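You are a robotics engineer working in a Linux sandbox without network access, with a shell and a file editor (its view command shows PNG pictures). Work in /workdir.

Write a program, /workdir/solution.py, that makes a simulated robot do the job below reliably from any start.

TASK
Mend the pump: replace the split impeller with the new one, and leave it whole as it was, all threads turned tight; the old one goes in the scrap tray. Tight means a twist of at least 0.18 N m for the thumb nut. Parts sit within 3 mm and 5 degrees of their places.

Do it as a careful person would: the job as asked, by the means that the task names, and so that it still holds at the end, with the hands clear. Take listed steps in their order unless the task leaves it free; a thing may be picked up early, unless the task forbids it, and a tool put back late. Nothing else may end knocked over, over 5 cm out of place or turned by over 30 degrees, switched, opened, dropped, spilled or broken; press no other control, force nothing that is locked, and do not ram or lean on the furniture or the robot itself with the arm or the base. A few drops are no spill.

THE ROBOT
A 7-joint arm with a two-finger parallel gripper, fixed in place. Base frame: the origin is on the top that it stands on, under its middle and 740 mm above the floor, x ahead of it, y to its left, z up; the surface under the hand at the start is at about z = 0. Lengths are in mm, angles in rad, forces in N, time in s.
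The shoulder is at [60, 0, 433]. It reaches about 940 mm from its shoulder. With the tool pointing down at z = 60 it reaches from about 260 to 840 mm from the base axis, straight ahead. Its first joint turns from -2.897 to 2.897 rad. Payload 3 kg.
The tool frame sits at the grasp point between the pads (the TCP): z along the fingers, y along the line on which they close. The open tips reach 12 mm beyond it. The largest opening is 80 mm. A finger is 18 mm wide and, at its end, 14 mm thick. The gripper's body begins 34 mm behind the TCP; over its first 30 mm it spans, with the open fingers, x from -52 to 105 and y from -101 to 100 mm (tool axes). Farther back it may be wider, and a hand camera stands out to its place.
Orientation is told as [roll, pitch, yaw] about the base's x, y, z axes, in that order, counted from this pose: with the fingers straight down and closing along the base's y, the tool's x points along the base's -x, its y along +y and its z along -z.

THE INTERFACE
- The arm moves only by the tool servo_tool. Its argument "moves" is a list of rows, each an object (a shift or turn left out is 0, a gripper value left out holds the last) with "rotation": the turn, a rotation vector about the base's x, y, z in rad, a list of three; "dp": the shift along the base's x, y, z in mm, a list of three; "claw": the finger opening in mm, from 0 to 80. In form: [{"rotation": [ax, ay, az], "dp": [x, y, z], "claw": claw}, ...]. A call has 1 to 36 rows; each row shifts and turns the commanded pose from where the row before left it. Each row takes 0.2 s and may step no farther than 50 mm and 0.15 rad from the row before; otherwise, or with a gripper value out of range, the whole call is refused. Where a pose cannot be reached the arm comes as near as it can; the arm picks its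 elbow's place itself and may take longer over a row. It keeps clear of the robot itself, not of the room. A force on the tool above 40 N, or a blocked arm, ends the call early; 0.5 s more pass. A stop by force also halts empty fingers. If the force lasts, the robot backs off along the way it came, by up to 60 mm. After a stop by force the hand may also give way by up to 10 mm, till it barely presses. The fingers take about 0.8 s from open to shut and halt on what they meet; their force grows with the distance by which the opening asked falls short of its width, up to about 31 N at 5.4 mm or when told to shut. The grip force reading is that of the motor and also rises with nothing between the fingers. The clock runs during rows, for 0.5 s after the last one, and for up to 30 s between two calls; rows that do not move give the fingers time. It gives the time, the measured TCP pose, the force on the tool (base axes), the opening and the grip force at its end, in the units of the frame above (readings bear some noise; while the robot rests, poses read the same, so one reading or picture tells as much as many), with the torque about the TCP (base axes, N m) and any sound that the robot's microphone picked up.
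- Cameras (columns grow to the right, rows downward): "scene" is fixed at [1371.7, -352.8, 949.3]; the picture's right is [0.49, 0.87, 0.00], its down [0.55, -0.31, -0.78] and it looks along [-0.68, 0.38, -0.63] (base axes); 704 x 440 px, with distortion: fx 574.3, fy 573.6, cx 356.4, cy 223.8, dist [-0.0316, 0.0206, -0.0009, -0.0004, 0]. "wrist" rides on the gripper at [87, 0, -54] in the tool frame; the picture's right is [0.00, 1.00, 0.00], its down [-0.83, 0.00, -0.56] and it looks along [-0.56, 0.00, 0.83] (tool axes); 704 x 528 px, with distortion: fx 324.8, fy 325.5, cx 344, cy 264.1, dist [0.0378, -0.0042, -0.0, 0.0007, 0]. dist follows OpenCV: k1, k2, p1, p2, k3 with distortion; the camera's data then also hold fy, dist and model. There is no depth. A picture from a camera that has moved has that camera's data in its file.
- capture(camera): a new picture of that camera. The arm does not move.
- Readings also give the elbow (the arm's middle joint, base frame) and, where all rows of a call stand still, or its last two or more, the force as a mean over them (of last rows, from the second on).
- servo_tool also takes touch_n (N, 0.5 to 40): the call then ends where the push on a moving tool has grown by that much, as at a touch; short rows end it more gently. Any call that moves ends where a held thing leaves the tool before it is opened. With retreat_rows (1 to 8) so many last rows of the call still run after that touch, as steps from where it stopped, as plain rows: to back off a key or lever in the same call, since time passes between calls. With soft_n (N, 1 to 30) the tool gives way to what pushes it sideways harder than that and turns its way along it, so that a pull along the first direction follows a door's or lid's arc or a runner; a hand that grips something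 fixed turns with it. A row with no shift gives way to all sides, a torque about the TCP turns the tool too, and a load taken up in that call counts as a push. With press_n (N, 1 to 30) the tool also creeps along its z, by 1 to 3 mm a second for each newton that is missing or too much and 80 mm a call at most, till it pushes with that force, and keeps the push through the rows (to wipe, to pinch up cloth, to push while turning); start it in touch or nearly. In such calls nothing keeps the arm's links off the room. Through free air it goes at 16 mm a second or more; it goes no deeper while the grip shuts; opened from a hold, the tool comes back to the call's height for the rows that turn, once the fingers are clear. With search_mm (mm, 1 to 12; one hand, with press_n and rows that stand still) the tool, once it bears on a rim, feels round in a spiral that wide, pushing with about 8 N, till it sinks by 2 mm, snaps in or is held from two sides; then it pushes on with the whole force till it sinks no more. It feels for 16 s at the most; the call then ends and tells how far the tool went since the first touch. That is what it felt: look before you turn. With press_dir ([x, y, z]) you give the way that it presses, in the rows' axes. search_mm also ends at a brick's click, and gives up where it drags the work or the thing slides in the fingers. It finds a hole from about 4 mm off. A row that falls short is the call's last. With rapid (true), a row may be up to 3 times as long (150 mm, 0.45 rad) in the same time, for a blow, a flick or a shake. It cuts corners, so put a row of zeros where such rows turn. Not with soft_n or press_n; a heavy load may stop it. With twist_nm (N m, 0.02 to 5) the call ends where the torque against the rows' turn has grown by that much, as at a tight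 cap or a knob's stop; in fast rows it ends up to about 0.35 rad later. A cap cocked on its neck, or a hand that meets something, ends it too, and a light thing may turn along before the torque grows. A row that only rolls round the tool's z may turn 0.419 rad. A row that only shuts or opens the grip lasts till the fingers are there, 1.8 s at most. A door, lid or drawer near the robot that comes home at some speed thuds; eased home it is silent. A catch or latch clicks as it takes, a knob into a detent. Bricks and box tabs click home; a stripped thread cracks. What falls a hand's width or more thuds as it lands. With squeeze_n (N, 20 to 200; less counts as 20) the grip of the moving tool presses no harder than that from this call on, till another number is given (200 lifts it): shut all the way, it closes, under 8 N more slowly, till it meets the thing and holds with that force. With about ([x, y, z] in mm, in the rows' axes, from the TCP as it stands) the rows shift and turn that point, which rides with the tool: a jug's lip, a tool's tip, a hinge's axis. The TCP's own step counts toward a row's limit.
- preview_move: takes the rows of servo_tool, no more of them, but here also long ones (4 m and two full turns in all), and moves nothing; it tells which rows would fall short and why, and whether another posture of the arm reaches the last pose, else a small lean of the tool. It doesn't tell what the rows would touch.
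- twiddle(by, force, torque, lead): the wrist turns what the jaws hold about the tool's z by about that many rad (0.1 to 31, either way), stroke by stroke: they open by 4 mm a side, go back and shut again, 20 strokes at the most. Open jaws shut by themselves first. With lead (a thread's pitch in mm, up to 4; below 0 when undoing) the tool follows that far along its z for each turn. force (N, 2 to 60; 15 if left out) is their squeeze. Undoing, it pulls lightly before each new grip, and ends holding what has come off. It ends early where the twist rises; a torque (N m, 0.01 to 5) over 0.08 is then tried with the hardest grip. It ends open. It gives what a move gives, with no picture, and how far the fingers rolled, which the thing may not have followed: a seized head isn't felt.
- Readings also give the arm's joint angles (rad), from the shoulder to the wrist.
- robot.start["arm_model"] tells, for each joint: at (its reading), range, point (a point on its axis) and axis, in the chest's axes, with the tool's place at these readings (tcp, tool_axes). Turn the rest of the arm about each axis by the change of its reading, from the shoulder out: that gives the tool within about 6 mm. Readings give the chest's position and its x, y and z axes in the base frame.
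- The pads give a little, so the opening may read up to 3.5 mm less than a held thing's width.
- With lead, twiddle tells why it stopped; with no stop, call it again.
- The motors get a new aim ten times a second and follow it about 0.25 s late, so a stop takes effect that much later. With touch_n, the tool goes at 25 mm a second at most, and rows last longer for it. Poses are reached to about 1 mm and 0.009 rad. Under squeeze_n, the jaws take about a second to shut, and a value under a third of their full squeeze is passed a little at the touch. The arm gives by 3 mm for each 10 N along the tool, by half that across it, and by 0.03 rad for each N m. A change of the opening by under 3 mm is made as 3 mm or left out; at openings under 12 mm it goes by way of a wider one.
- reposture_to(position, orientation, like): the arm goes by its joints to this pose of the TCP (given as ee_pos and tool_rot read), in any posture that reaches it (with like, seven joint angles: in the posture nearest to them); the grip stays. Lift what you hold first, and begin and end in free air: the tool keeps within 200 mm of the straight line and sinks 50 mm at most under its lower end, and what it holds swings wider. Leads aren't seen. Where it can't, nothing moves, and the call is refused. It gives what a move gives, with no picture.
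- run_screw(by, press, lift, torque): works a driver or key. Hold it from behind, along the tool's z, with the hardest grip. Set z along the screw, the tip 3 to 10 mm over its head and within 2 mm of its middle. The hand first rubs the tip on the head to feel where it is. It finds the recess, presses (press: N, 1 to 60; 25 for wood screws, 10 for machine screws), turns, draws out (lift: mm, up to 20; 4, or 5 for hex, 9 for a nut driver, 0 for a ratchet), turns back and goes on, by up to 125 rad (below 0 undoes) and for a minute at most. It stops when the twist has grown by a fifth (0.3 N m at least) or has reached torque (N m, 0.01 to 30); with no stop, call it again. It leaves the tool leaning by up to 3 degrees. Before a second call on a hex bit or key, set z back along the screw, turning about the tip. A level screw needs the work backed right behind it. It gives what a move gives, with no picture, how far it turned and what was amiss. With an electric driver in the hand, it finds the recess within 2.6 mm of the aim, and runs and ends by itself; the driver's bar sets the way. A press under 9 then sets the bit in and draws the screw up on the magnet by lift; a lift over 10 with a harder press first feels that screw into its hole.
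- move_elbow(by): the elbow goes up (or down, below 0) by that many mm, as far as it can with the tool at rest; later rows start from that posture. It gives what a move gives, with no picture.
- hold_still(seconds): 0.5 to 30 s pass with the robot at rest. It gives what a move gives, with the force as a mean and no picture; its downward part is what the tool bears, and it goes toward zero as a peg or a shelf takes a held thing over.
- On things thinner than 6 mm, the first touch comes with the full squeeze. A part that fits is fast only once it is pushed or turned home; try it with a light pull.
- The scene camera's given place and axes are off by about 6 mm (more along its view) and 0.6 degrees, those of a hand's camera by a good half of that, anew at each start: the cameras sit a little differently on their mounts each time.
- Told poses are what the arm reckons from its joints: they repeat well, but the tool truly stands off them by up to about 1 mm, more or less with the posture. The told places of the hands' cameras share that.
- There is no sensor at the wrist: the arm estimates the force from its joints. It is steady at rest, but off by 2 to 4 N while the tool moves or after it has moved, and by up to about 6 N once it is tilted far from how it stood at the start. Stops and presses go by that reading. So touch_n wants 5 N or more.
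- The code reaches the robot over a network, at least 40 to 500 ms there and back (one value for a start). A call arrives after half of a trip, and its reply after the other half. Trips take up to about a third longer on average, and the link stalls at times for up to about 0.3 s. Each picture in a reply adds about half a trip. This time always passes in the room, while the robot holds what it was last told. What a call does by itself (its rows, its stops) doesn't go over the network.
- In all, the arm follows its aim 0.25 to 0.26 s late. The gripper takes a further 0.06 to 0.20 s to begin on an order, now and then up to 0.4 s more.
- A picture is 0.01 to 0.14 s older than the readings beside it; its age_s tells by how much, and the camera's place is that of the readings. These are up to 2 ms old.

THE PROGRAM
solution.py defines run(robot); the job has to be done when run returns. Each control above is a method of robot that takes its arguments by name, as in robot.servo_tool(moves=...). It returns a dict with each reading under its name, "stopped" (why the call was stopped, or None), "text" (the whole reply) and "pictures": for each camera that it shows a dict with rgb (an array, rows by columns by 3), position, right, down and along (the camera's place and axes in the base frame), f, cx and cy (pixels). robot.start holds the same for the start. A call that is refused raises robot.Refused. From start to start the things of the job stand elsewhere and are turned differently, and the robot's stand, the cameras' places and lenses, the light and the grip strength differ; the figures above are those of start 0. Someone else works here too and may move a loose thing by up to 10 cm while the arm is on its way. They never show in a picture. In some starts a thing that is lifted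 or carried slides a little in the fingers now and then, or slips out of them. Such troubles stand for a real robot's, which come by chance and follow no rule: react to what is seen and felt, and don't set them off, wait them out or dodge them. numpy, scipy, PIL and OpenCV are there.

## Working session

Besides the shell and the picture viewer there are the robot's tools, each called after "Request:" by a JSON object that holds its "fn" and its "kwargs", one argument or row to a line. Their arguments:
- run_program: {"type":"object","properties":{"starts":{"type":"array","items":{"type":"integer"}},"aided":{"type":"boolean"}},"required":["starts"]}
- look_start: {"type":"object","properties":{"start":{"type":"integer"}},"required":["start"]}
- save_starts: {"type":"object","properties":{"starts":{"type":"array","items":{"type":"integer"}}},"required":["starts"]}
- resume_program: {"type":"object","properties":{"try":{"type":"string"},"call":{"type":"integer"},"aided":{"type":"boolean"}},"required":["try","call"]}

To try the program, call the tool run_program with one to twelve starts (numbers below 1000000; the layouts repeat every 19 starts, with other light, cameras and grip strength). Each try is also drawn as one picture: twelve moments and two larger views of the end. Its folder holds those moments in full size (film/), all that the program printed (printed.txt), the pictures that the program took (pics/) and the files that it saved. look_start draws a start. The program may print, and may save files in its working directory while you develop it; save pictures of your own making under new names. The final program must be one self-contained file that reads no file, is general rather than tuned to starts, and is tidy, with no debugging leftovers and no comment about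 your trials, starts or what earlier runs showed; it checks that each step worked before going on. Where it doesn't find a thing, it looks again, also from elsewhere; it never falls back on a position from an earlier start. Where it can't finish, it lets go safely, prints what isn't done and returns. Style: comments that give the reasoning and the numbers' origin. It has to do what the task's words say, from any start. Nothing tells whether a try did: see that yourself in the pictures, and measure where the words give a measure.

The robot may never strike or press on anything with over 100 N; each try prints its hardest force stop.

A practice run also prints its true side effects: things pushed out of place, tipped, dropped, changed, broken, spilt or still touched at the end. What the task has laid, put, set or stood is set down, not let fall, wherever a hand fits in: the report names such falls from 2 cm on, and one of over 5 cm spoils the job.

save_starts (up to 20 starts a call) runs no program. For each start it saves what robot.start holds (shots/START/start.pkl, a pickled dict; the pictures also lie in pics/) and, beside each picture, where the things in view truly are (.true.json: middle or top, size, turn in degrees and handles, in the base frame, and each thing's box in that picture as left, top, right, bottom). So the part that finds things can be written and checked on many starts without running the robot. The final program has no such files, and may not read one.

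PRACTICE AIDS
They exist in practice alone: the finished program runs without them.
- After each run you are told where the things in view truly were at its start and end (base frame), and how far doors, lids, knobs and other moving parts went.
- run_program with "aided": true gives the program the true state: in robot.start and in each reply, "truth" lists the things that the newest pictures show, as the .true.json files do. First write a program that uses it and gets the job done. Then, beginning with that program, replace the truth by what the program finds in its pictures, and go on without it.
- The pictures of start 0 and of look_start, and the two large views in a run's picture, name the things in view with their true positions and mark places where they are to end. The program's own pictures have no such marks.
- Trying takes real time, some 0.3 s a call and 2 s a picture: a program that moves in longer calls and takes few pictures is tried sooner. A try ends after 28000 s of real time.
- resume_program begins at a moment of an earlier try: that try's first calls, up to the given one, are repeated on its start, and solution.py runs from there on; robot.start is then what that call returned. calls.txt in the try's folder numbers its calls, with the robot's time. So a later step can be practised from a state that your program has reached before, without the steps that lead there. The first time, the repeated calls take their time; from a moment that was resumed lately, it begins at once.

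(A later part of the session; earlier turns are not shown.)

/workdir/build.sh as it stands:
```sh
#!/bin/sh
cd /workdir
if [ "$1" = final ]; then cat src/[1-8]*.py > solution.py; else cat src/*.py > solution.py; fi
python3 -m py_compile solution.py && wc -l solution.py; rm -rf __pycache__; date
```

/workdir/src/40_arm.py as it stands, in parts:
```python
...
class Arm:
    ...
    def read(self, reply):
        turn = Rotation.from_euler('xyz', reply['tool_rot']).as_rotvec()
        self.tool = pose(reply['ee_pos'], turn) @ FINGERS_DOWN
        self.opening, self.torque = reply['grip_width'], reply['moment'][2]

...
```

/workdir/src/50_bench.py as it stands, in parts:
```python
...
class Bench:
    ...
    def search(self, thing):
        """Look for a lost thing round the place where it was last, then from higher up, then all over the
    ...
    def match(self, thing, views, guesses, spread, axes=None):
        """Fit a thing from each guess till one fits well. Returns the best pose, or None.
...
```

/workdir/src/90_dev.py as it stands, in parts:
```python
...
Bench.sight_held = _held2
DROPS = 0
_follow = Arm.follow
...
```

```bash
cd /workdir; sed 's/^ *//' runs/025_start15/log.txt | grep -v "^~\|^stroke" | cut -c1-210 | sed -n '14,34p;46,72p'; echo ...; sed 's/^ *//' runs/025_start15/log.txt | grep -v "^~\|^stroke" | cut -c1-210 | tail -24; grep -c "##" runs/025_start15/log.txt;  grep "##" runs/025_start15/log.txt | sed 's/.*##//' | cut -c1-100
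```

```text
>8  3 [0.7 0.1 0.2]  -> [591.4, 110.1, 29.5] [0.002, 0.007, -0.356] w 42.6 F [-0.8, -2.4, 0.7] Mz 0.05 q3 -0.059 q7 0.414
>9  1 [0. 0. 0.]  -> [591.4, 110.2, 29.5] [0.002, 0.007, -0.356] w 24.6 F [-0.8, -2.4, 0.8] Mz 0.05 q3 -0.059 q7 0.414
>10  3 [ 0.  0. 10.] {'touch_n': 16} -> [591.5, 110.6, 39.3] [0.002, 0.007, -0.356] w 24.6 F [0.9, 0.1, 0.9] Mz -0.08 q3 -0.063 q7 0.417
screw_on(thumb nut) call 10 t 585.7
swing(thumb nut) -> (-0.82,2.39)
offer(thumb nut, [-28.3 -28.3 102. ] yaw 41.0 tilt 0.0) call 10 t 585.7
carry(thumb nut, [320.9 117.4 101.7] yaw 41.3 tilt 0.0, 24.50) call 10 t 585.7
>11  36 [-264.5    9.8  116.4]  -> [327.2, 120.3, 156.4] [0.003, 0.001, 2.807] w 24.6 F [-1.2, -0.8, 1.3] Mz 0.1 q3 0.258 q7 -2.114
>12  2 [0. 0. 0.]  -> [327.3, 120.4, 156.5] [0.004, 0.002, 2.805] w 24.6 F [-1.2, -0.7, 1.7] Mz 0.1 q3 0.26 q7 -2.114
LOOK 3 (call 13) T: thumb nut [328.0, 120.0] z [127.0, 159.0] yaw 44.0 tilt 0
match(thumb nut) -> [327.1 120.5 127.4] yaw 41.0 tilt 1.2
IN HAND [-0.  -0.2 29. ] change [-0.3  0.2 -0.5] [ 0.  -0.   0.1]
>14  3 [-6.1 -2.8 -8.9]  -> [321.4, 117.4, 147.4] [-0.003, 0.005, 2.814] w 24.6 F [0.0, -1.3, -0.5] Mz 0.12 q3 0.04 q7 -1.974
LOOK 4 (call 15) T: thumb nut [322.0, 117.0] z [118.0, 150.0] yaw 45.0 tilt 0
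match(thumb nut) -> [321.2 117.7 118.2] yaw 41.5 tilt 1.1
IN HAND [-0.1 -0.2 29.1] change [-0.1 -0.   0.1] [ 0. -0.  0.]
>16  3 [-0.   0.4  0.4]  -> [321.2, 117.5, 148.2] [0.007, 0.01, 2.814] w 24.6 F [0.3, -1.1, -1.8] Mz 0.12 q3 0.003 q7 -1.948
>17  7 [  0.2   0.3 -12.9] {'touch_n': 12} -> [321.0, 116.8, 137.5] [0.005, 0.011, 2.813] w 24.6 F [-0.5, -1.2, 2.7] Mz 0.31 q3 -0.155 q7 -1.861 ## stopped in row 7: the force on the tool changed by as much as 
>18  23 [0. 0. 0.] {'press_n': 7, 'about': [np.float64(0.14300901024932955), np.float64(0.05831020109908991), np.float64(0.4350698364273171)]} -> [322.1, 116.6, 136.8] [0.005, 0.005, -0.396] w 24.6 F [2.5, -8.0
tighten(thumb nut, 5.49) call 18 t 605.5
swing(thumb nut) -> (-0.82,2.39)
>30  10 [ 0.   0.3 -1. ]  -> [322.3, 116.6, 134.0] [-0.001, -0.003, -0.399] w 24.6 F [8.3, -9.8, 1.6] Mz 0.1 q3 0.086 q7 0.564
>31  10 [0. 0. 0.]  -> [321.5, 117.5, 133.6] [-0.005, -0.002, 2.81] w 42.6 F [0.2, -0.2, 0.8] Mz 0.27 q3 0.014 q7 -1.648
>32  10 [0.  0.3 1.1]  -> [323.1, 116.3, 134.8] [0.005, -0.009, -0.408] w 24.9 F [6.4, -7.6, 1.1] Mz 0.03 q3 0.098 q7 0.574
>33  10 [0. 0. 0.]  -> [320.9, 118.3, 135.0] [0.003, -0.004, 2.819] w 42.8 F [-1.4, -1.0, 0.7] Mz 0.15 q3 0.066 q7 -1.681
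>34  10 [ 0.6 -0.5 -0.8]  -> [321.8, 116.8, 133.9] [0.0, 0.0, -0.41] w 24.6 F [-0.2, -5.8, 1.5] Mz 0.05 q3 0.087 q7 0.613
>35  10 [0. 0. 0.]  -> [322.1, 117.3, 133.8] [0.002, -0.001, 2.822] w 42.6 F [0.7, -1.3, 1.3] Mz 0.15 q3 0.04 q7 -1.656
>36  10 [-0.6  0.5 -0.1]  -> [322.4, 116.3, 133.3] [-0.004, 0.0, -0.408] w 24.6 F [5.3, -6.0, 1.1] Mz 0.11 q3 0.061 q7 0.639
>37  10 [0. 0. 0.]  -> [321.0, 118.3, 133.4] [0.0, 0.005, 2.815] w 42.6 F [-0.3, -0.8, 0.4] Mz 0.1 q3 -0.003 q7 -1.593
>38  10 [ 0.5 -0.5 -0.2]  -> [321.7, 117.0, 132.7] [0.0, -0.002, -0.4] w 24.6 F [-1.6, -4.9, 2.2] Mz 0.08 q3 0.087 q7 0.609
>39  10 [0. 0. 0.]  -> [322.1, 117.3, 132.6] [0.0, 0.0, 2.82] w 42.6 F [-1.2, -0.6, 0.8] Mz -0.08 q3 0.019 q7 -1.621
>40  10 [-0.6  0.5  0.1]  -> [322.7, 116.3, 133.2] [0.0, -0.002, -0.407] w 24.6 F [4.7, -7.1, 0.5] Mz 0.12 q3 0.077 q7 0.63
>41  10 [0. 0. 0.]  -> [320.9, 118.5, 133.0] [0.002, 0.002, 2.82] w 42.6 F [-0.9, -1.2, -0.1] Mz -0.03 q3 0.021 q7 -1.6
>42  10 [ 0.6 -0.7 -0.9]  -> [321.8, 116.9, 131.9] [-0.005, -0.004, -0.41] w 24.9 F [2.4, -4.5, 1.1] Mz 0.19 q3 0.049 q7 0.654
>43  10 [0. 0. 0.]  -> [321.6, 117.8, 131.5] [-0.007, -0.002, 2.812] w 42.8 F [-0.6, -2.0, 0.3] Mz 0.07 q3 0.009 q7 -1.592
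>44  3 [-0.1  0.   0.6]  -> [321.2, 116.9, 132.1] [0.0, -0.002, 2.658] w 24.9 F [-2.2, -3.1, 1.7] Mz 0.04 q3 -0.007 q7 -1.473
>45  1 [0. 0. 0.]  -> [321.3, 117.0, 132.1] [0.0, -0.002, 2.508] w 24.6 F [0.5, -1.9, 0.4] Mz 0.1 q3 -0.033 q7 -1.353
>46  1 [0. 0. 0.]  -> [321.3, 117.0, 132.0] [0.0, -0.002, 2.358] w 24.6 F [-1.9, -0.8, 6.9] Mz 0.13 q3 -0.059 q7 -1.234
>47  1 [0. 0. 0.]  -> [321.4, 117.1, 132.0] [0.0, -0.002, 2.205] w 24.6 F [2.8, -0.4, -0.9] Mz 0.03 q3 -0.077 q7 -1.121
>48  1 [0. 0. 0.]  -> [321.5, 117.1, 132.0] [0.0, -0.002, 2.06] w 24.6 F [0.4, -1.7, 0.4] Mz 0.21 q3 -0.096 q7 -1.014
>49  1 [0. 0. 0.]  -> [321.5, 117.1, 132.0] [0.0, -0.004, 1.906] w 24.6 F [-1.3, 0.1, 5.3] Mz 0.1 q3 -0.113 q7 -0.906
>50  1 [0. 0. 0.]  -> [321.6, 117.2, 132.0] [0.0, -0.004, 1.761] w 24.6 F [0.2, -0.8, 3.8] Mz 0.04 q3 -0.126 q7 -0.806
>51  1 [0. 0. 0.]  -> [321.7, 117.2, 131.9] [0.0, -0.004, 1.611] w 24.6 F [1.0, -2.1, 1.0] Mz 0.21 q3 -0.138 q7 -0.705
>52  1 [0. 0. 0.]  -> [321.7, 117.2, 131.9] [0.0, -0.002, 1.457] w 24.6 F [-1.9, -0.2, -0.1] Mz 0.15 q3 -0.138 q7 -0.602
>53  1 [0. 0. 0.]  -> [321.8, 117.3, 132.2] [0.0, -0.003, 1.306] w 24.6 F [0.0, -2.3, 1.8] Mz 0.07 q3 -0.133 q7 -0.503
>54  1 [0. 0. 0.]  -> [321.9, 117.3, 132.1] [0.0, -0.003, 1.157] w 24.6 F [2.0, -0.6, 1.0] Mz -0.06 q3 -0.12 q7 -0.407
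>55  1 [0. 0. 0.]  -> [322.0, 117.2, 132.1] [0.001, -0.005, 1.007] w 24.6 F [0.7, -2.0, 1.6] Mz -0.07 q3 -0.106 q7 -0.307
>56  1 [0. 0. 0.]  -> [322.0, 117.2, 132.1] [0.002, -0.005, 0.861] w 24.6 F [-0.2, -0.7, 1.9] Mz 0.05 q3 -0.091 q7 -0.211
...
>108  10 [0. 0. 0.]  -> [321.5, 118.1, 138.5] [0.0, 0.0, -0.412] w 42.8 F [-1.7, -1.5, 0.6] Mz 0.19 q3 0.037 q7 0.731
>109  10 [ 0.1 -0.5  0.1]  -> [321.4, 116.9, 139.5] [-0.007, 0.004, 2.826] w 24.6 F [-1.7, -2.6, -0.2] Mz -0.09 q3 0.15 q7 -1.646
>110  3 [0. 0. 6.] {'touch_n': 12} -> [321.6, 117.1, 144.8] [-0.007, 0.004, 2.82] w 24.6 F [-1.5, -0.9, -0.7] Mz 0.12 q3 0.23 q7 -1.73
>111  2 [0. 0. 8.] {'touch_n': 16} -> [321.9, 117.2, 153.4] [-0.007, 0.004, 2.82] w 24.6 F [0.0, -1.3, -0.4] Mz 0.05 q3 0.394 q7 -1.883
park(thumb nut) call 111 t 811.0
choose_goal(.) -> [380. -85.   0.] yaw 180.0 tilt 0.0
carry(thumb nut, [380. -85.   0.] yaw 180.0 tilt 0.0, 70) call 111 t 811.0
>112  24 [  58.1 -202.2  -53.9]  -> [380.1, -85.2, 98.5] [0.005, 0.0, 2.014] w 24.6 F [-1.3, -0.8, 0.3] Mz 0.08 q3 -0.04 q7 -1.464
LOOK 12 (call 113) T: thumb nut [380.0, -86.0] z [68.0, 101.0] yaw -173.0 tilt 0
match(thumb nut) -> [379.6 -84.3  68.6] yaw 179.8 tilt 1.0
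IN HAND [-0.7 -0.1 29.8] change [-0.7 -0.1  0.3] [ 0.  -0.   0.1]
is_clear(.) -> True
set_down(thumb nut, .) call 113 t 816.8
choose_goal(.) -> [380. -85.   0.] yaw 180.0 tilt 0.0
>114  7 [  0.1  -0.4 -54.7]  -> [380.2, -85.8, 45.0] [-0.003, -0.004, 2.014] w 24.6 F [-0.2, -0.5, -0.7] Mz 0.26 q3 -0.368 q7 -1.337
>115  7 [ -0.    0.2 -16.7] {'touch_n': 12} -> [380.3, -85.5, 30.5] [0.005, 0.0, 2.025] w 24.6 F [-0.9, -1.7, 1.2] Mz 0.18 q3 -0.393 q7 -1.346 ## stopped in row 7: the force on the tool changed by as much as wa
let_go(thumb nut) call 115 t 821.2
>116  2 [0. 0. 1.]  -> [380.3, -85.6, 31.3] [0.005, 0.0, 2.025] w 42.6 F [-0.6, -1.4, 0.5] Mz 0.05 q3 -0.391 q7 -1.346
>117  4 [ 0.  0. 45.]  -> [380.8, -85.4, 76.5] [0.005, 0.0, 2.025] w 42.6 F [-0.6, -1.1, -2.3] Mz 0.07 q3 -0.195 q7 -1.354
LOOK 13 (call 118) T: thumb nut [380.0, -86.0] z [0.0, 32.0] yaw -173.0 tilt 0
match(thumb nut) -> [380.2 -85.1   0. ] yaw 180.0 tilt 0.0
leave() call 118 t 823.9
>119  8 [  0.    0.  223.5]  -> [379.7, -85.2, 299.8] [0.003, 0.004, 2.025] w 42.6 F [0.1, -1.4, 1.3] Mz -0.07 q3 0.719 q7 -2.655
cpu 7.3184773739999995
2
 stopped in row 7: the force on the tool changed by as much as was asked; the commanded pose now lie
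 stopped in row 7: the force on the tool changed by as much as was asked; the commanded pose now lie
```

```bash
cd /workdir && cat > dev/tq.py <<'EOF'
import sys,glob,re,numpy as np
for f in sorted(glob.glob(f'/workdir/runs/{sys.argv[1]}_start*/log.txt')):
    L=open(f).read().split('\n'); out=[]
    for i,l in enumerate(L):
        if 'hold_still' in l:
            idle=float(re.search(r'Mz (\S+)',l).group(1)); t=[]
            for m in L[i+1:]:
                if 'check_home' in m or 'TROUBLE' in m: break
                if re.match(r' *>\d+  1 ',m) and ' w 2' in m: t.append(float(re.search(r'Mz (\S+)',m).group(1))-idle)
            t=np.array(t); out.append(f'idle {idle:5.2f} n {len(t):3d} free {t[:-8].mean() if len(t)>8 else np.nan:5.2f}±{t[:-8].std() if len(t)>8 else np.nan:4.2f} last {np.round(t[-8:],1)}')
    print(f.split('/')[-2], *out, sep='\n   ')
EOF
python3 dev/tq.py 024 | sed 's/  */ /g'; sed -i 's/^DROPS = 0/DROPS = 3/' src/90_dev.py; ./build.sh
```

```text
024_start13
 idle 0.02 n 46 free -0.00±0.15 last [0.1 0.1 0.4 0.4 0. 0.3 0.2 0.2]
 idle 0.03 n 26 free -0.15±0.08 last [0. 0.3 0.5 0.1 0.1 0.2 0.1 0.4]
024_start14
 idle 0.03 n 24 free -0.04±0.05 last [0. 0. 0.1 0.3 0.4 0.2 0.2 0.5]
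 idle 0.01 n 21 free -0.01±0.06 last [ 0. 0. 0.2 -0. 0.2 0.3 0.6 0.4]
024_start15
 idle 0.03 n 19 free 0.02±0.08 last [0.2 0.2 0.2 0.2 0.1 0.1 0.4 0.4]
024_start16
 idle 0.06 n 23 free -0.03±0.05 last [0. 0.1 0.2 0.2 0.4 0.4 0.2 0.3]
 idle 0.04 n 22 free -0.03±0.08 last [-0. -0. 0.1 0.3 0.4 0.4 0.3 0.2]
024_start17
 idle 0.03 n 23 free 0.04±0.05 last [0.1 0.1 0.1 0.1 0.2 0.4 0.5 0.4]
 idle 0.12 n 22 free -0.10±0.04 last [-0. 0.1 -0. 0.2 0.2 0.3 0.4 0.4]
024_start18
 idle -0.05 n 23 free -0.02±0.05 last [0.1 0.1 0.1 0.2 0.1 0.3 0.4 0.3]
 idle -0.06 n 21 free -0.03±0.06 last [0.1 0. 0.1 0.3 0.3 0.3 0.4 0.6]
024_start23
 idle -0.01 n 23 free 0.02±0.06 last [0.2 0.2 0.1 0.1 0.3 0.4 0.3 0.3]
 idle 0.11 n 35 free -0.02±0.20 last [0.1 0.1 0.3 0.1 0.2 0.2 0.1 0.4]
024_start25
 idle 0.01 n 25 free -0.08±0.06 last [0.2 0.2 0.2 0.3 0.3 0.1 0.2 0.1]
 idle -0.10 n 19 free 0.03±0.07 last [0.2 0. 0.1 0.1 0.2 0.3 0.5 0.3]
024_start38
 idle -0.12 n 20 free 0.02±0.08 last [0.3 0.2 0. 0.2 0.1 0.3 0.2 0.4]
 idle -0.02 n 22 free -0.09±0.11 last [0. 0. 0.2 0.3 0.3 0.4 0.3 0.2]
024_start39
 idle 0.10 n 24 free -0.09±0.10 last [-0.2 0. 0.2 0.2 0.4 0.4 0.4 0.4]
 idle -0.04 n 18 free 0.12±0.11 last [0.1 0.1 0.2 0.1 0.3 0.2 0.2 0.6]
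024_start7
 idle -0.03 n 21 free 0.03±0.06 last [0. 0. 0.2 0.2 0.1 0.2 0.4 0.4]
 idle 0.01 n 22 free -0.01±0.05 last [ 0.1 0.1 -0. 0.4 0.2 0.3 0.4 0.2]
024_start8
 idle 0.02 n 23 free 0.02±0.08 last [0. 0.1 0.2 0.2 0.2 0.3 0.5 0.4]
 idle 0.00 n 21 free 0.05±0.09 last [ 0.2 -0. 0.2 0.2 0.1 0.2 0.5 0.5]
1610 solution.py
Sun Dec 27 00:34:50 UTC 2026
```

Request:
{"fn": "run_program", "kwargs": {
  "starts": [40,41,42,43,45,46,47,48,49,50,52,53],
  "aided": true
}}

```text
start 40: the program ran to its end; ended at 870 s after 442 calls; force stops 0; side effects: none; picture: runs/026_start40/film.png
truly, at the start (base frame, mm): new impeller middle [543.0, 120.0, 11.0], turned -51.0 degrees; pump chamber middle [457.0, 245.0, 83.0], turned 0.0 degrees; inlet cover middle [450.0, 245.0, 106.0], turned 0.0 degrees; thumb nut middle [478.0, 273.0, 118.0], turned 0.0 degrees; thumb nut middle [422.0, 217.0, 118.0], turned 0.0 degrees; scrap tray top [703.0, 223.0, 4.0], turned 164.0 degrees; pump leaflet middle [489.0, 534.0, 133.0], turned 6.0 degrees
truly, at the end (base frame, mm): new impeller middle [450.0, 245.0, 84.0], turned -1.0 degrees; pump chamber middle [456.0, 245.0, 83.0], turned 0.0 degrees; inlet cover middle [449.0, 245.0, 106.0], turned 0.0 degrees; thumb nut middle [478.0, 273.0, 118.0], turned -100.0 degrees; thumb nut middle [422.0, 217.0, 118.0], turned 87.0 degrees; split impeller middle [704.0, 224.0, 15.0], turned -20.0 degrees; scrap tray top [703.0, 223.0, 4.0], turned 164.0 degrees; pump leaflet middle [489.0, 534.0, 133.0], turned 6.0 degrees; scrap tray middle [703.0, 223.0, 15.0], turned 164.0 degrees; purple cotton reel middle [630.0, -5.0, 28.0], turned -1.0 degrees
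TEST DROP pump chamber [645. 101. 133.]
! carry test drop
TEST DROP thumb nut [462. 166. 156.]
! carry test drop
TEST DROP thumb nut [297. 244. 156.]
! carry test drop
The pump is mended.

start 41: the program ran to its end; ended at 1769 s after 577 calls; force stops 0; side effects: drain worn was dropped, not set down; picture: runs/026_start41/film.png
truly, at the start (base frame, mm): new impeller middle [82.0, 553.0, 11.0], turned -170.0 degrees; pump chamber middle [150.0, 496.0, 83.0], turned 45.0 degrees; inlet cover middle [145.0, 491.0, 106.0], turned 45.0 degrees; thumb nut middle [145.0, 531.0, 118.0], turned 45.0 degrees; thumb nut middle [145.0, 451.0, 118.0], turned 45.0 degrees; scrap tray top [221.0, 657.0, 4.0], turned 91.0 degrees; purple cotton reel middle [449.0, 442.0, 28.0], turned 44.0 degrees; green cotton reel middle [251.0, 131.0, 28.0], turned 42.0 degrees
truly, at the end (base frame, mm): new impeller middle [82.0, 553.0, 11.0], turned -170.0 degrees; pump chamber middle [332.0, 542.0, 13.0], turned 19.0 degrees; inlet cover middle [30.0, 375.0, 11.0], turned 60.0 degrees; thumb nut middle [261.0, 463.0, 16.0], turned 94.0 degrees; thumb nut middle [221.0, 370.0, 16.0], turned -135.0 degrees; split impeller middle [178.0, 536.0, 21.0], turned 20.0 degrees; scrap tray top [221.0, 657.0, 4.0], turned 91.0 degrees
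TEST DROP thumb nut [240. 406. 173.]
! carry test drop
TEST DROP inlet cover [ 31. 376. 108.]
! carry test drop
TEST DROP split impeller [164. 543. 159.]
! carry test drop
! search the split impeller cannot be found
! search the split impeller cannot be found
! search the split impeller cannot be found
! search the split impeller cannot be found
! search the split impeller cannot be found
! search the split impeller cannot be found
! search the split impeller cannot be found
Stopped, because the split impeller cannot be found. Not done: put the split impeller in the tray; fit the new impeller; fit the pump chamber; fit the inlet cover; fit the thumb nut; fit the thumb nut; see that the pump is whole

start 42: the program ran to its end; ended at 545 s after 215 calls; force stops 0; side effects: none; picture: runs/026_start42/film.png
truly, at the start (base frame, mm): new impeller middle [255.0, 562.0, 11.0], turned -81.0 degrees; pump chamber middle [185.0, 461.0, 83.0], turned 45.0 degrees; inlet cover middle [180.0, 456.0, 106.0], turned 45.0 degrees; thumb nut middle [180.0, 496.0, 118.0], turned 45.0 degrees; thumb nut middle [180.0, 416.0, 118.0], turned 45.0 degrees; scrap tray top [373.0, 506.0, 4.0], turned 91.0 degrees; purple cotton reel middle [484.0, 407.0, 28.0], turned 44.0 degrees; scrap tray middle [373.0, 506.0, 15.0], turned 91.0 degrees; green cotton reel middle [286.0, 95.0, 28.0], turned 42.0 degrees; pump leaflet middle [76.0, 655.0, 133.0], turned 60.0 degrees
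truly, at the end (base frame, mm): new impeller middle [-55.0, 311.0, 11.0], turned 39.0 degrees; pump chamber middle [313.0, 258.0, 13.0], turned 20.0 degrees; inlet cover middle [380.0, 356.0, 11.0], turned 40.0 degrees; thumb nut middle [281.0, 361.0, 16.0], turned -116.0 degrees; thumb nut middle [211.0, 296.0, 16.0], turned -56.0 degrees; split impeller middle [375.0, 507.0, 15.0], turned 19.0 degrees; scrap tray top [373.0, 506.0, 4.0], turned 91.0 degrees; pump leaflet middle [76.0, 655.0, 133.0], turned 60.0 degrees
TEST DROP new impeller [216. 510. 165.]
! carry test drop
! reach there is no free way for the hand
! search there is no free way for the hand
! search there is no free way for the hand
! search there is no free way for the hand
! search there is no free way for the hand
! search there is no free way for the hand
! search there is no free way for the hand
Stopped, because there is no free way for the hand. Not done: fit the new impeller; fit the pump chamber; fit the inlet cover; fit the thumb nut; fit the thumb nut; see that the pump is whole

start 43: the program ran to its end; ended at 856 s after 415 calls; force stops 0; side effects: none; picture: runs/026_start43/film.png
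truly, at the start (base frame, mm): new impeller middle [456.0, 304.0, 11.0], turned -102.0 degrees; pump chamber middle [362.0, 426.0, 83.0], turned 45.0 degrees; inlet cover middle [357.0, 421.0, 106.0], turned 45.0 degrees; thumb nut middle [357.0, 461.0, 118.0], turned 45.0 degrees; thumb nut middle [357.0, 381.0, 118.0], turned 45.0 degrees; scrap tray top [619.0, 549.0, 4.0], turned -124.0 degrees; green cotton reel middle [463.0, 60.0, 28.0], turned 42.0 degrees; purple cotton reel middle [661.0, 371.0, 28.0], turned 44.0 degrees
truly, at the end (base frame, mm): new impeller middle [357.0, 421.0, 84.0], turned -134.0 degrees; pump chamber middle [362.0, 426.0, 83.0], turned 45.0 degrees; inlet cover middle [358.0, 421.0, 106.0], turned 45.0 degrees; thumb nut middle [357.0, 461.0, 118.0], turned -3.0 degrees; thumb nut middle [357.0, 381.0, 118.0], turned -81.0 degrees; split impeller middle [601.0, 545.0, 15.0], turned 0.0 degrees; scrap tray top [619.0, 549.0, 4.0], turned -124.0 degrees; pump leaflet middle [139.0, 503.0, 133.0], turned 57.0 degrees; purple cotton reel middle [661.0, 371.0, 28.0], turned 44.0 degrees; scrap tray middle [619.0, 549.0, 15.0], turned -124.0 degrees
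TEST DROP pump chamber [518. 337. 162.]
! carry test drop
TEST DROP split impeller [441. 476. 138.]
! carry test drop
! carry the arm did not get where it was sent (stopped in row 14: the held thing le
! choose_grasp there is no room to take the inlet cover
The pump is mended.

start 45: the program ran to its end; ended at 938 s after 420 calls; force stops 0; side effects: none; picture: runs/026_start45/film.png
truly, at the start (base frame, mm): new impeller middle [636.0, 106.0, 11.0], turned 77.0 degrees; pump chamber middle [507.0, 245.0, 83.0], turned 0.0 degrees; inlet cover middle [500.0, 245.0, 106.0], turned 0.0 degrees; thumb nut middle [528.0, 273.0, 118.0], turned 0.0 degrees; thumb nut middle [472.0, 217.0, 118.0], turned 0.0 degrees; split impeller middle [500.0, 245.0, 84.0], turned 0.0 degrees; scrap tray top [798.0, 188.0, 4.0], turned 29.0 degrees; pump leaflet middle [458.0, 515.0, 133.0], turned 5.0 degrees
truly, at the end (base frame, mm): new impeller middle [500.0, 244.0, 84.0], turned -180.0 degrees; pump chamber middle [507.0, 244.0, 83.0], turned 0.0 degrees; inlet cover middle [500.0, 244.0, 106.0], turned 0.0 degrees; thumb nut middle [528.0, 273.0, 118.0], turned -128.0 degrees; thumb nut middle [472.0, 217.0, 118.0], turned -113.0 degrees; split impeller middle [818.0, 189.0, 17.0], turned -94.0 degrees; scrap tray top [799.0, 188.0, 4.0], turned 29.0 degrees; pump leaflet middle [458.0, 515.0, 133.0], turned 5.0 degrees; purple cotton reel middle [680.0, -5.0, 28.0], turned -1.0 degrees; scrap tray middle [799.0, 188.0, 15.0], turned 29.0 degrees
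TEST DROP split impeller [532. 245. 138.]
! carry test drop
TEST DROP split impeller [765. 205. 100.]
! carry test drop
TEST DROP pump chamber [556.  85. 148.]
! carry test drop
The pump is mended.

start 46: the program ran to its end; ended at 1526 s after 517 calls; force stops 7, the hardest at 40 N; side effects: drain worn was dropped, not set down; picture: runs/026_start46/film.png
truly, at the start (base frame, mm): new impeller middle [482.0, 300.0, 11.0], turned 132.0 degrees; pump chamber middle [507.0, 195.0, 83.0], turned 0.0 degrees; inlet cover middle [500.0, 195.0, 106.0], turned 0.0 degrees; thumb nut middle [528.0, 223.0, 118.0], turned 0.0 degrees; thumb nut middle [472.0, 167.0, 118.0], turned 0.0 degrees; scrap tray top [683.0, 250.0, 4.0], turned -99.0 degrees; pump leaflet middle [429.0, 446.0, 133.0], turned 2.0 degrees; green cotton reel middle [320.0, -135.0, 28.0], turned -3.0 degrees
truly, at the end (base frame, mm): new impeller middle [482.0, 300.0, 11.0], turned 132.0 degrees; pump chamber middle [607.0, 55.0, 13.0], turned 0.0 degrees; inlet cover middle [406.0, 55.0, 11.0], turned -19.0 degrees; thumb nut middle [501.0, 54.0, 16.0], turned -156.0 degrees; thumb nut middle [335.0, 195.0, 16.0], turned -156.0 degrees; split impeller middle [589.0, 215.0, 11.0], turned -46.0 degrees; scrap tray top [683.0, 250.0, 4.0], turned -99.0 degrees; pump leaflet middle [429.0, 446.0, 133.0], turned 2.0 degrees
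TEST DROP inlet cover [406.  55. 108.]
! carry test drop
TEST DROP split impeller [545. 210. 159.]
! carry test drop
! search the arm did not get where it was sent (stopped in row 33: the force on the 
! search the arm did not get where it was sent (stopped in row 33: the force on the 
! search the arm did not get where it was sent (stopped in row 33: the force on the 
! search the arm did not get where it was sent (stopped in row 33: the force on the 
! search the arm did not get where it was sent (stopped in row 33: the force on the 
! search the arm did not get where it was sent (stopped in row 33: the force on the 
! search the arm did not get where it was sent (stopped in row 33: the force on the 
Stopped, because the arm did not get where it was sent (stopped in row 33: the force on the tool passed its limit at 40 N (the readings are from after the stop); the commanded pose is now the measured one). Not done: put the split impeller in the tray; fit the new impeller; fit the pump chamber; fit the inlet cover; fit the thumb nut; fit the thumb nut; see that the pump is whole

start 47: the program ran to its end; ended at 1137 s after 445 calls; force stops 0; side effects: none; picture: runs/026_start47/film.png
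truly, at the start (base frame, mm): new impeller middle [426.0, 78.0, 11.0], turned 46.0 degrees; pump chamber middle [457.0, 195.0, 83.0], turned 0.0 degrees; inlet cover middle [450.0, 195.0, 106.0], turned 0.0 degrees; thumb nut middle [478.0, 223.0, 118.0], turned 0.0 degrees; thumb nut middle [422.0, 167.0, 118.0], turned 0.0 degrees; scrap tray top [598.0, 120.0, 4.0], turned 91.0 degrees; purple cotton reel middle [630.0, -55.0, 28.0], turned -1.0 degrees; scrap tray middle [598.0, 120.0, 15.0], turned 91.0 degrees
truly, at the end (base frame, mm): new impeller middle [450.0, 195.0, 84.0], turned 0.0 degrees; pump chamber middle [457.0, 195.0, 83.0], turned 0.0 degrees; inlet cover middle [450.0, 195.0, 106.0], turned 0.0 degrees; thumb nut middle [478.0, 223.0, 118.0], turned 151.0 degrees; thumb nut middle [422.0, 167.0, 118.0], turned -154.0 degrees; split impeller middle [601.0, 118.0, 15.0], turned -20.0 degrees; scrap tray top [598.0, 120.0, 4.0], turned 91.0 degrees; scrap tray middle [598.0, 120.0, 15.0], turned 91.0 degrees; pump leaflet middle [419.0, 457.0, 133.0], turned -10.0 degrees; purple cotton reel middle [630.0, -55.0, 28.0], turned -1.0 degrees
TEST DROP inlet cover [413.  19. 147.]
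! carry test drop
! choose_grasp there is no room to take the inlet cover
! choose_grasp there is no room to take the inlet cover
! choose_grasp there is no room to take the inlet cover
! choose_grasp there is no room to take the inlet cover
! choose_grasp there is no room to take the inlet cover
TEST DROP inlet cover [451. 195. 148.]
! carry test drop
The pump is mended.

start 48: the program ran to its end; ended at 1460 s after 519 calls; force stops 7, the hardest at 48 N; side effects: drain worn was dropped, not set down; picture: runs/026_start48/film.png
truly, at the start (base frame, mm): new impeller middle [513.0, 268.0, 11.0], turned -40.0 degrees; pump chamber middle [507.0, 145.0, 83.0], turned 0.0 degrees; inlet cover middle [500.0, 145.0, 106.0], turned 0.0 degrees; thumb nut middle [528.0, 173.0, 118.0], turned 0.0 degrees; thumb nut middle [472.0, 117.0, 118.0], turned 0.0 degrees; scrap tray top [770.0, 21.0, 4.0], turned 162.0 degrees; green cotton reel middle [320.0, -185.0, 28.0], turned -3.0 degrees
truly, at the end (base frame, mm): new impeller middle [513.0, 268.0, 11.0], turned -40.0 degrees; pump chamber middle [342.0, 188.0, 13.0], turned 20.0 degrees; inlet cover middle [648.0, 145.0, 11.0], turned -18.0 degrees; thumb nut middle [500.0, 4.0, 16.0], turned -158.0 degrees; thumb nut middle [401.0, 10.0, 16.0], turned -179.0 degrees; split impeller middle [607.0, 105.0, 14.0], turned -3.0 degrees; scrap tray top [770.0, 21.0, 4.0], turned 162.0 degrees; pump leaflet middle [502.0, 430.0, 133.0], turned -3.0 degrees
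TEST DROP inlet cover [648. 146. 160.]
! carry test drop
TEST DROP split impeller [609. 114. 139.]
! carry test drop
! search the arm did not get where it was sent (stopped in row 33: the force on the 
! search the arm did not get where it was sent (stopped in row 33: the force on the 
! search the arm did not get where it was sent (stopped in row 33: the force on the 
! search the arm did not get where it was sent (stopped in row 33: the force on the 
! search the arm did not get where it was sent (stopped in row 33: the force on the 
! search the arm did not get where it was sent (stopped in row 33: the force on the 
! search the arm did not get where it was sent (stopped in row 33: the force on the 
Stopped, because the arm did not get where it was sent (stopped in row 33: the force on the tool passed its limit at 48 N (the readings are from after the stop); the commanded pose is now the measured one). Not done: put the split impeller in the tray; fit the new impeller; fit the pump chamber; fit the inlet cover; fit the thumb nut; fit the thumb nut; see that the pump is whole

start 49: the program ran to its end; ended at 776 s after 288 calls; force stops 0; side effects: none; picture: runs/026_start49/film.png
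truly, at the start (base frame, mm): new impeller middle [571.0, 55.0, 11.0], turned 77.0 degrees; pump chamber middle [457.0, 145.0, 83.0], turned 0.0 degrees; inlet cover middle [450.0, 145.0, 106.0], turned 0.0 degrees; thumb nut middle [478.0, 173.0, 118.0], turned 0.0 degrees; thumb nut middle [422.0, 117.0, 118.0], turned 0.0 degrees; split impeller middle [450.0, 145.0, 84.0], turned 0.0 degrees; scrap tray top [614.0, 205.0, 4.0], turned -59.0 degrees; purple cotton reel middle [630.0, -105.0, 28.0], turned -1.0 degrees; scrap tray middle [614.0, 205.0, 15.0], turned -59.0 degrees; green cotton reel middle [270.0, -185.0, 28.0], turned -3.0 degrees
truly, at the end (base frame, mm): new impeller middle [450.0, 145.0, 84.0], turned 120.0 degrees; pump chamber middle [457.0, 146.0, 83.0], turned 0.0 degrees; inlet cover middle [385.0, -70.0, 11.0], turned -41.0 degrees; thumb nut middle [450.0, 4.0, 16.0], turned -160.0 degrees; thumb nut middle [506.0, 19.0, 16.0], turned -166.0 degrees; split impeller middle [616.0, 204.0, 15.0], turned 20.0 degrees; scrap tray top [614.0, 205.0, 4.0], turned -59.0 degrees; green cotton reel middle [270.0, -185.0, 28.0], turned -3.0 degrees; purple cotton reel middle [630.0, -105.0, 28.0], turned -1.0 degrees
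TEST DROP thumb nut [450.   5. 118.]
! carry test drop
TEST DROP thumb nut [508.  19. 173.]
! carry test drop
TEST DROP inlet cover [384. -70.  45.]
! carry test drop
! choose_grasp there is no room to take the inlet cover
! choose_grasp there is no room to take the inlet cover
! choose_grasp there is no room to take the inlet cover
! choose_grasp there is no room to take the inlet cover
! choose_grasp there is no room to take the inlet cover
! choose_grasp there is no room to take the inlet cover
! choose_grasp there is no room to take the inlet cover
Stopped, because there is no room to take the inlet cover. Not done: fit the inlet cover; fit the thumb nut; fit the thumb nut; see that the pump is whole

start 50: the program ran to its end; ended at 858 s after 347 calls; force stops 0; side effects: none; picture: runs/026_start50/film.png
truly, at the start (base frame, mm): new impeller middle [516.0, 199.0, 11.0], turned -76.0 degrees; pump chamber middle [457.0, 95.0, 83.0], turned 0.0 degrees; inlet cover middle [450.0, 95.0, 106.0], turned 0.0 degrees; thumb nut middle [478.0, 123.0, 118.0], turned 0.0 degrees; thumb nut middle [422.0, 67.0, 118.0], turned 0.0 degrees; scrap tray top [700.0, 155.0, 4.0], turned 0.0 degrees; purple cotton reel middle [630.0, -155.0, 28.0], turned -1.0 degrees; green cotton reel middle [270.0, -235.0, 28.0], turned -3.0 degrees
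truly, at the end (base frame, mm): new impeller middle [450.0, 95.0, 84.0], turned -120.0 degrees; pump chamber middle [457.0, 95.0, 83.0], turned 0.0 degrees; inlet cover middle [634.0, 33.0, 16.0], turned 92.0 degrees; thumb nut middle [451.0, -46.0, 16.0], turned -153.0 degrees; thumb nut middle [553.0, -41.0, 16.0], turned -123.0 degrees; split impeller middle [700.0, 154.0, 15.0], turned 0.0 degrees; scrap tray top [700.0, 155.0, 4.0], turned 0.0 degrees; purple cotton reel middle [630.0, -155.0, 28.0], turned -1.0 degrees; scrap tray middle [700.0, 155.0, 15.0], turned 0.0 degrees
TEST DROP inlet cover [636.  20. 126.]
! carry test drop
! choose_grasp there is no room to take the inlet cover
! choose_grasp there is no room to take the inlet cover
! choose_grasp there is no room to take the inlet cover
! choose_grasp there is no room to take the inlet cover
TEST DROP inlet cover [479.  88. 146.]
! carry test drop
! set_down the inlet cover is not where it was put
TEST DROP inlet cover [620.  15. 120.]
! carry test drop
! set_down the inlet cover is not where it was put
Stopped, because the inlet cover is not where it was put. Not done: fit the inlet cover; fit the thumb nut; fit the thumb nut; see that the pump is whole

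start 52: the program ran to its end; ended at 864 s after 302 calls; force stops 0; side effects: none; picture: runs/026_start52/film.png
truly, at the start (base frame, mm): new impeller middle [621.0, 107.0, 11.0], turned -60.0 degrees; pump chamber middle [507.0, 145.0, 83.0], turned 0.0 degrees; inlet cover middle [500.0, 145.0, 106.0], turned 0.0 degrees; thumb nut middle [528.0, 173.0, 118.0], turned 0.0 degrees; thumb nut middle [472.0, 117.0, 118.0], turned 0.0 degrees; scrap tray top [683.0, -16.0, 4.0], turned -178.0 degrees; purple cotton reel middle [680.0, -105.0, 28.0], turned -1.0 degrees; green cotton reel middle [320.0, -185.0, 28.0], turned -3.0 degrees; scrap tray middle [683.0, -16.0, 15.0], turned -178.0 degrees
truly, at the end (base frame, mm): new impeller middle [500.0, 144.0, 84.0], turned -118.0 degrees; pump chamber middle [507.0, 145.0, 83.0], turned 0.0 degrees; inlet cover middle [483.0, 34.0, 11.0], turned -15.0 degrees; thumb nut middle [504.0, 1.0, 16.0], turned -158.0 degrees; thumb nut middle [399.0, 9.0, 16.0], turned -179.0 degrees; split impeller middle [684.0, -14.0, 15.0], turned 120.0 degrees; scrap tray top [683.0, -16.0, 4.0], turned -178.0 degrees; scrap tray middle [683.0, -16.0, 15.0], turned -178.0 degrees; pump leaflet middle [566.0, 320.0, 133.0], turned -1.0 degrees; purple cotton reel middle [680.0, -105.0, 28.0], turned -1.0 degrees; green cotton reel middle [320.0, -185.0, 28.0], turned -3.0 degrees
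TEST DROP inlet cover [488.  24. 161.]
! carry test drop
TEST DROP pump chamber [491.  40. 162.]
! carry test drop
! choose_grasp there is no room to take the inlet cover
! choose_grasp there is no room to take the inlet cover
! choose_grasp there is no room to take the inlet cover
! choose_grasp there is no room to take the inlet cover
! choose_grasp there is no room to take the inlet cover
! choose_grasp there is no room to take the inlet cover
! choose_grasp there is no room to take the inlet cover
! choose_grasp there is no room to take the inlet cover
Stopped, because there is no room to take the inlet cover. Not done: fit the inlet cover; fit the thumb nut; fit the thumb nut; see that the pump is whole

start 53: the program ran to its end; ended at 898 s after 382 calls; force stops 0; side effects: none; picture: runs/026_start53/film.png
truly, at the start (base frame, mm): new impeller middle [493.0, 154.0, 11.0], turned 120.0 degrees; pump chamber middle [357.0, 145.0, 83.0], turned 0.0 degrees; inlet cover middle [350.0, 145.0, 106.0], turned 0.0 degrees; thumb nut middle [378.0, 173.0, 118.0], turned 0.0 degrees; thumb nut middle [322.0, 117.0, 118.0], turned 0.0 degrees; split impeller middle [350.0, 145.0, 84.0], turned 0.0 degrees; scrap tray top [489.0, 12.0, 4.0], turned 146.0 degrees; pump leaflet middle [427.0, 392.0, 133.0], turned -12.0 degrees
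truly, at the end (base frame, mm): new impeller middle [350.0, 145.0, 84.0], turned 120.0 degrees; pump chamber middle [357.0, 145.0, 83.0], turned 0.0 degrees; inlet cover middle [351.0, 145.0, 106.0], turned 0.0 degrees; thumb nut middle [378.0, 173.0, 118.0], turned -108.0 degrees; thumb nut middle [322.0, 117.0, 118.0], turned -141.0 degrees; split impeller middle [489.0, 9.0, 15.0], turned -59.0 degrees; scrap tray top [489.0, 12.0, 4.0], turned 146.0 degrees; pump leaflet middle [427.0, 392.0, 133.0], turned -12.0 degrees; scrap tray middle [489.0, 12.0, 15.0], turned 146.0 degrees; purple cotton reel middle [530.0, -105.0, 28.0], turned -1.0 degrees
TEST DROP thumb nut [400.  -7. 172.]
! carry test drop
TEST DROP thumb nut [403.  73. 157.]
! carry test drop
The pump is mended.
```

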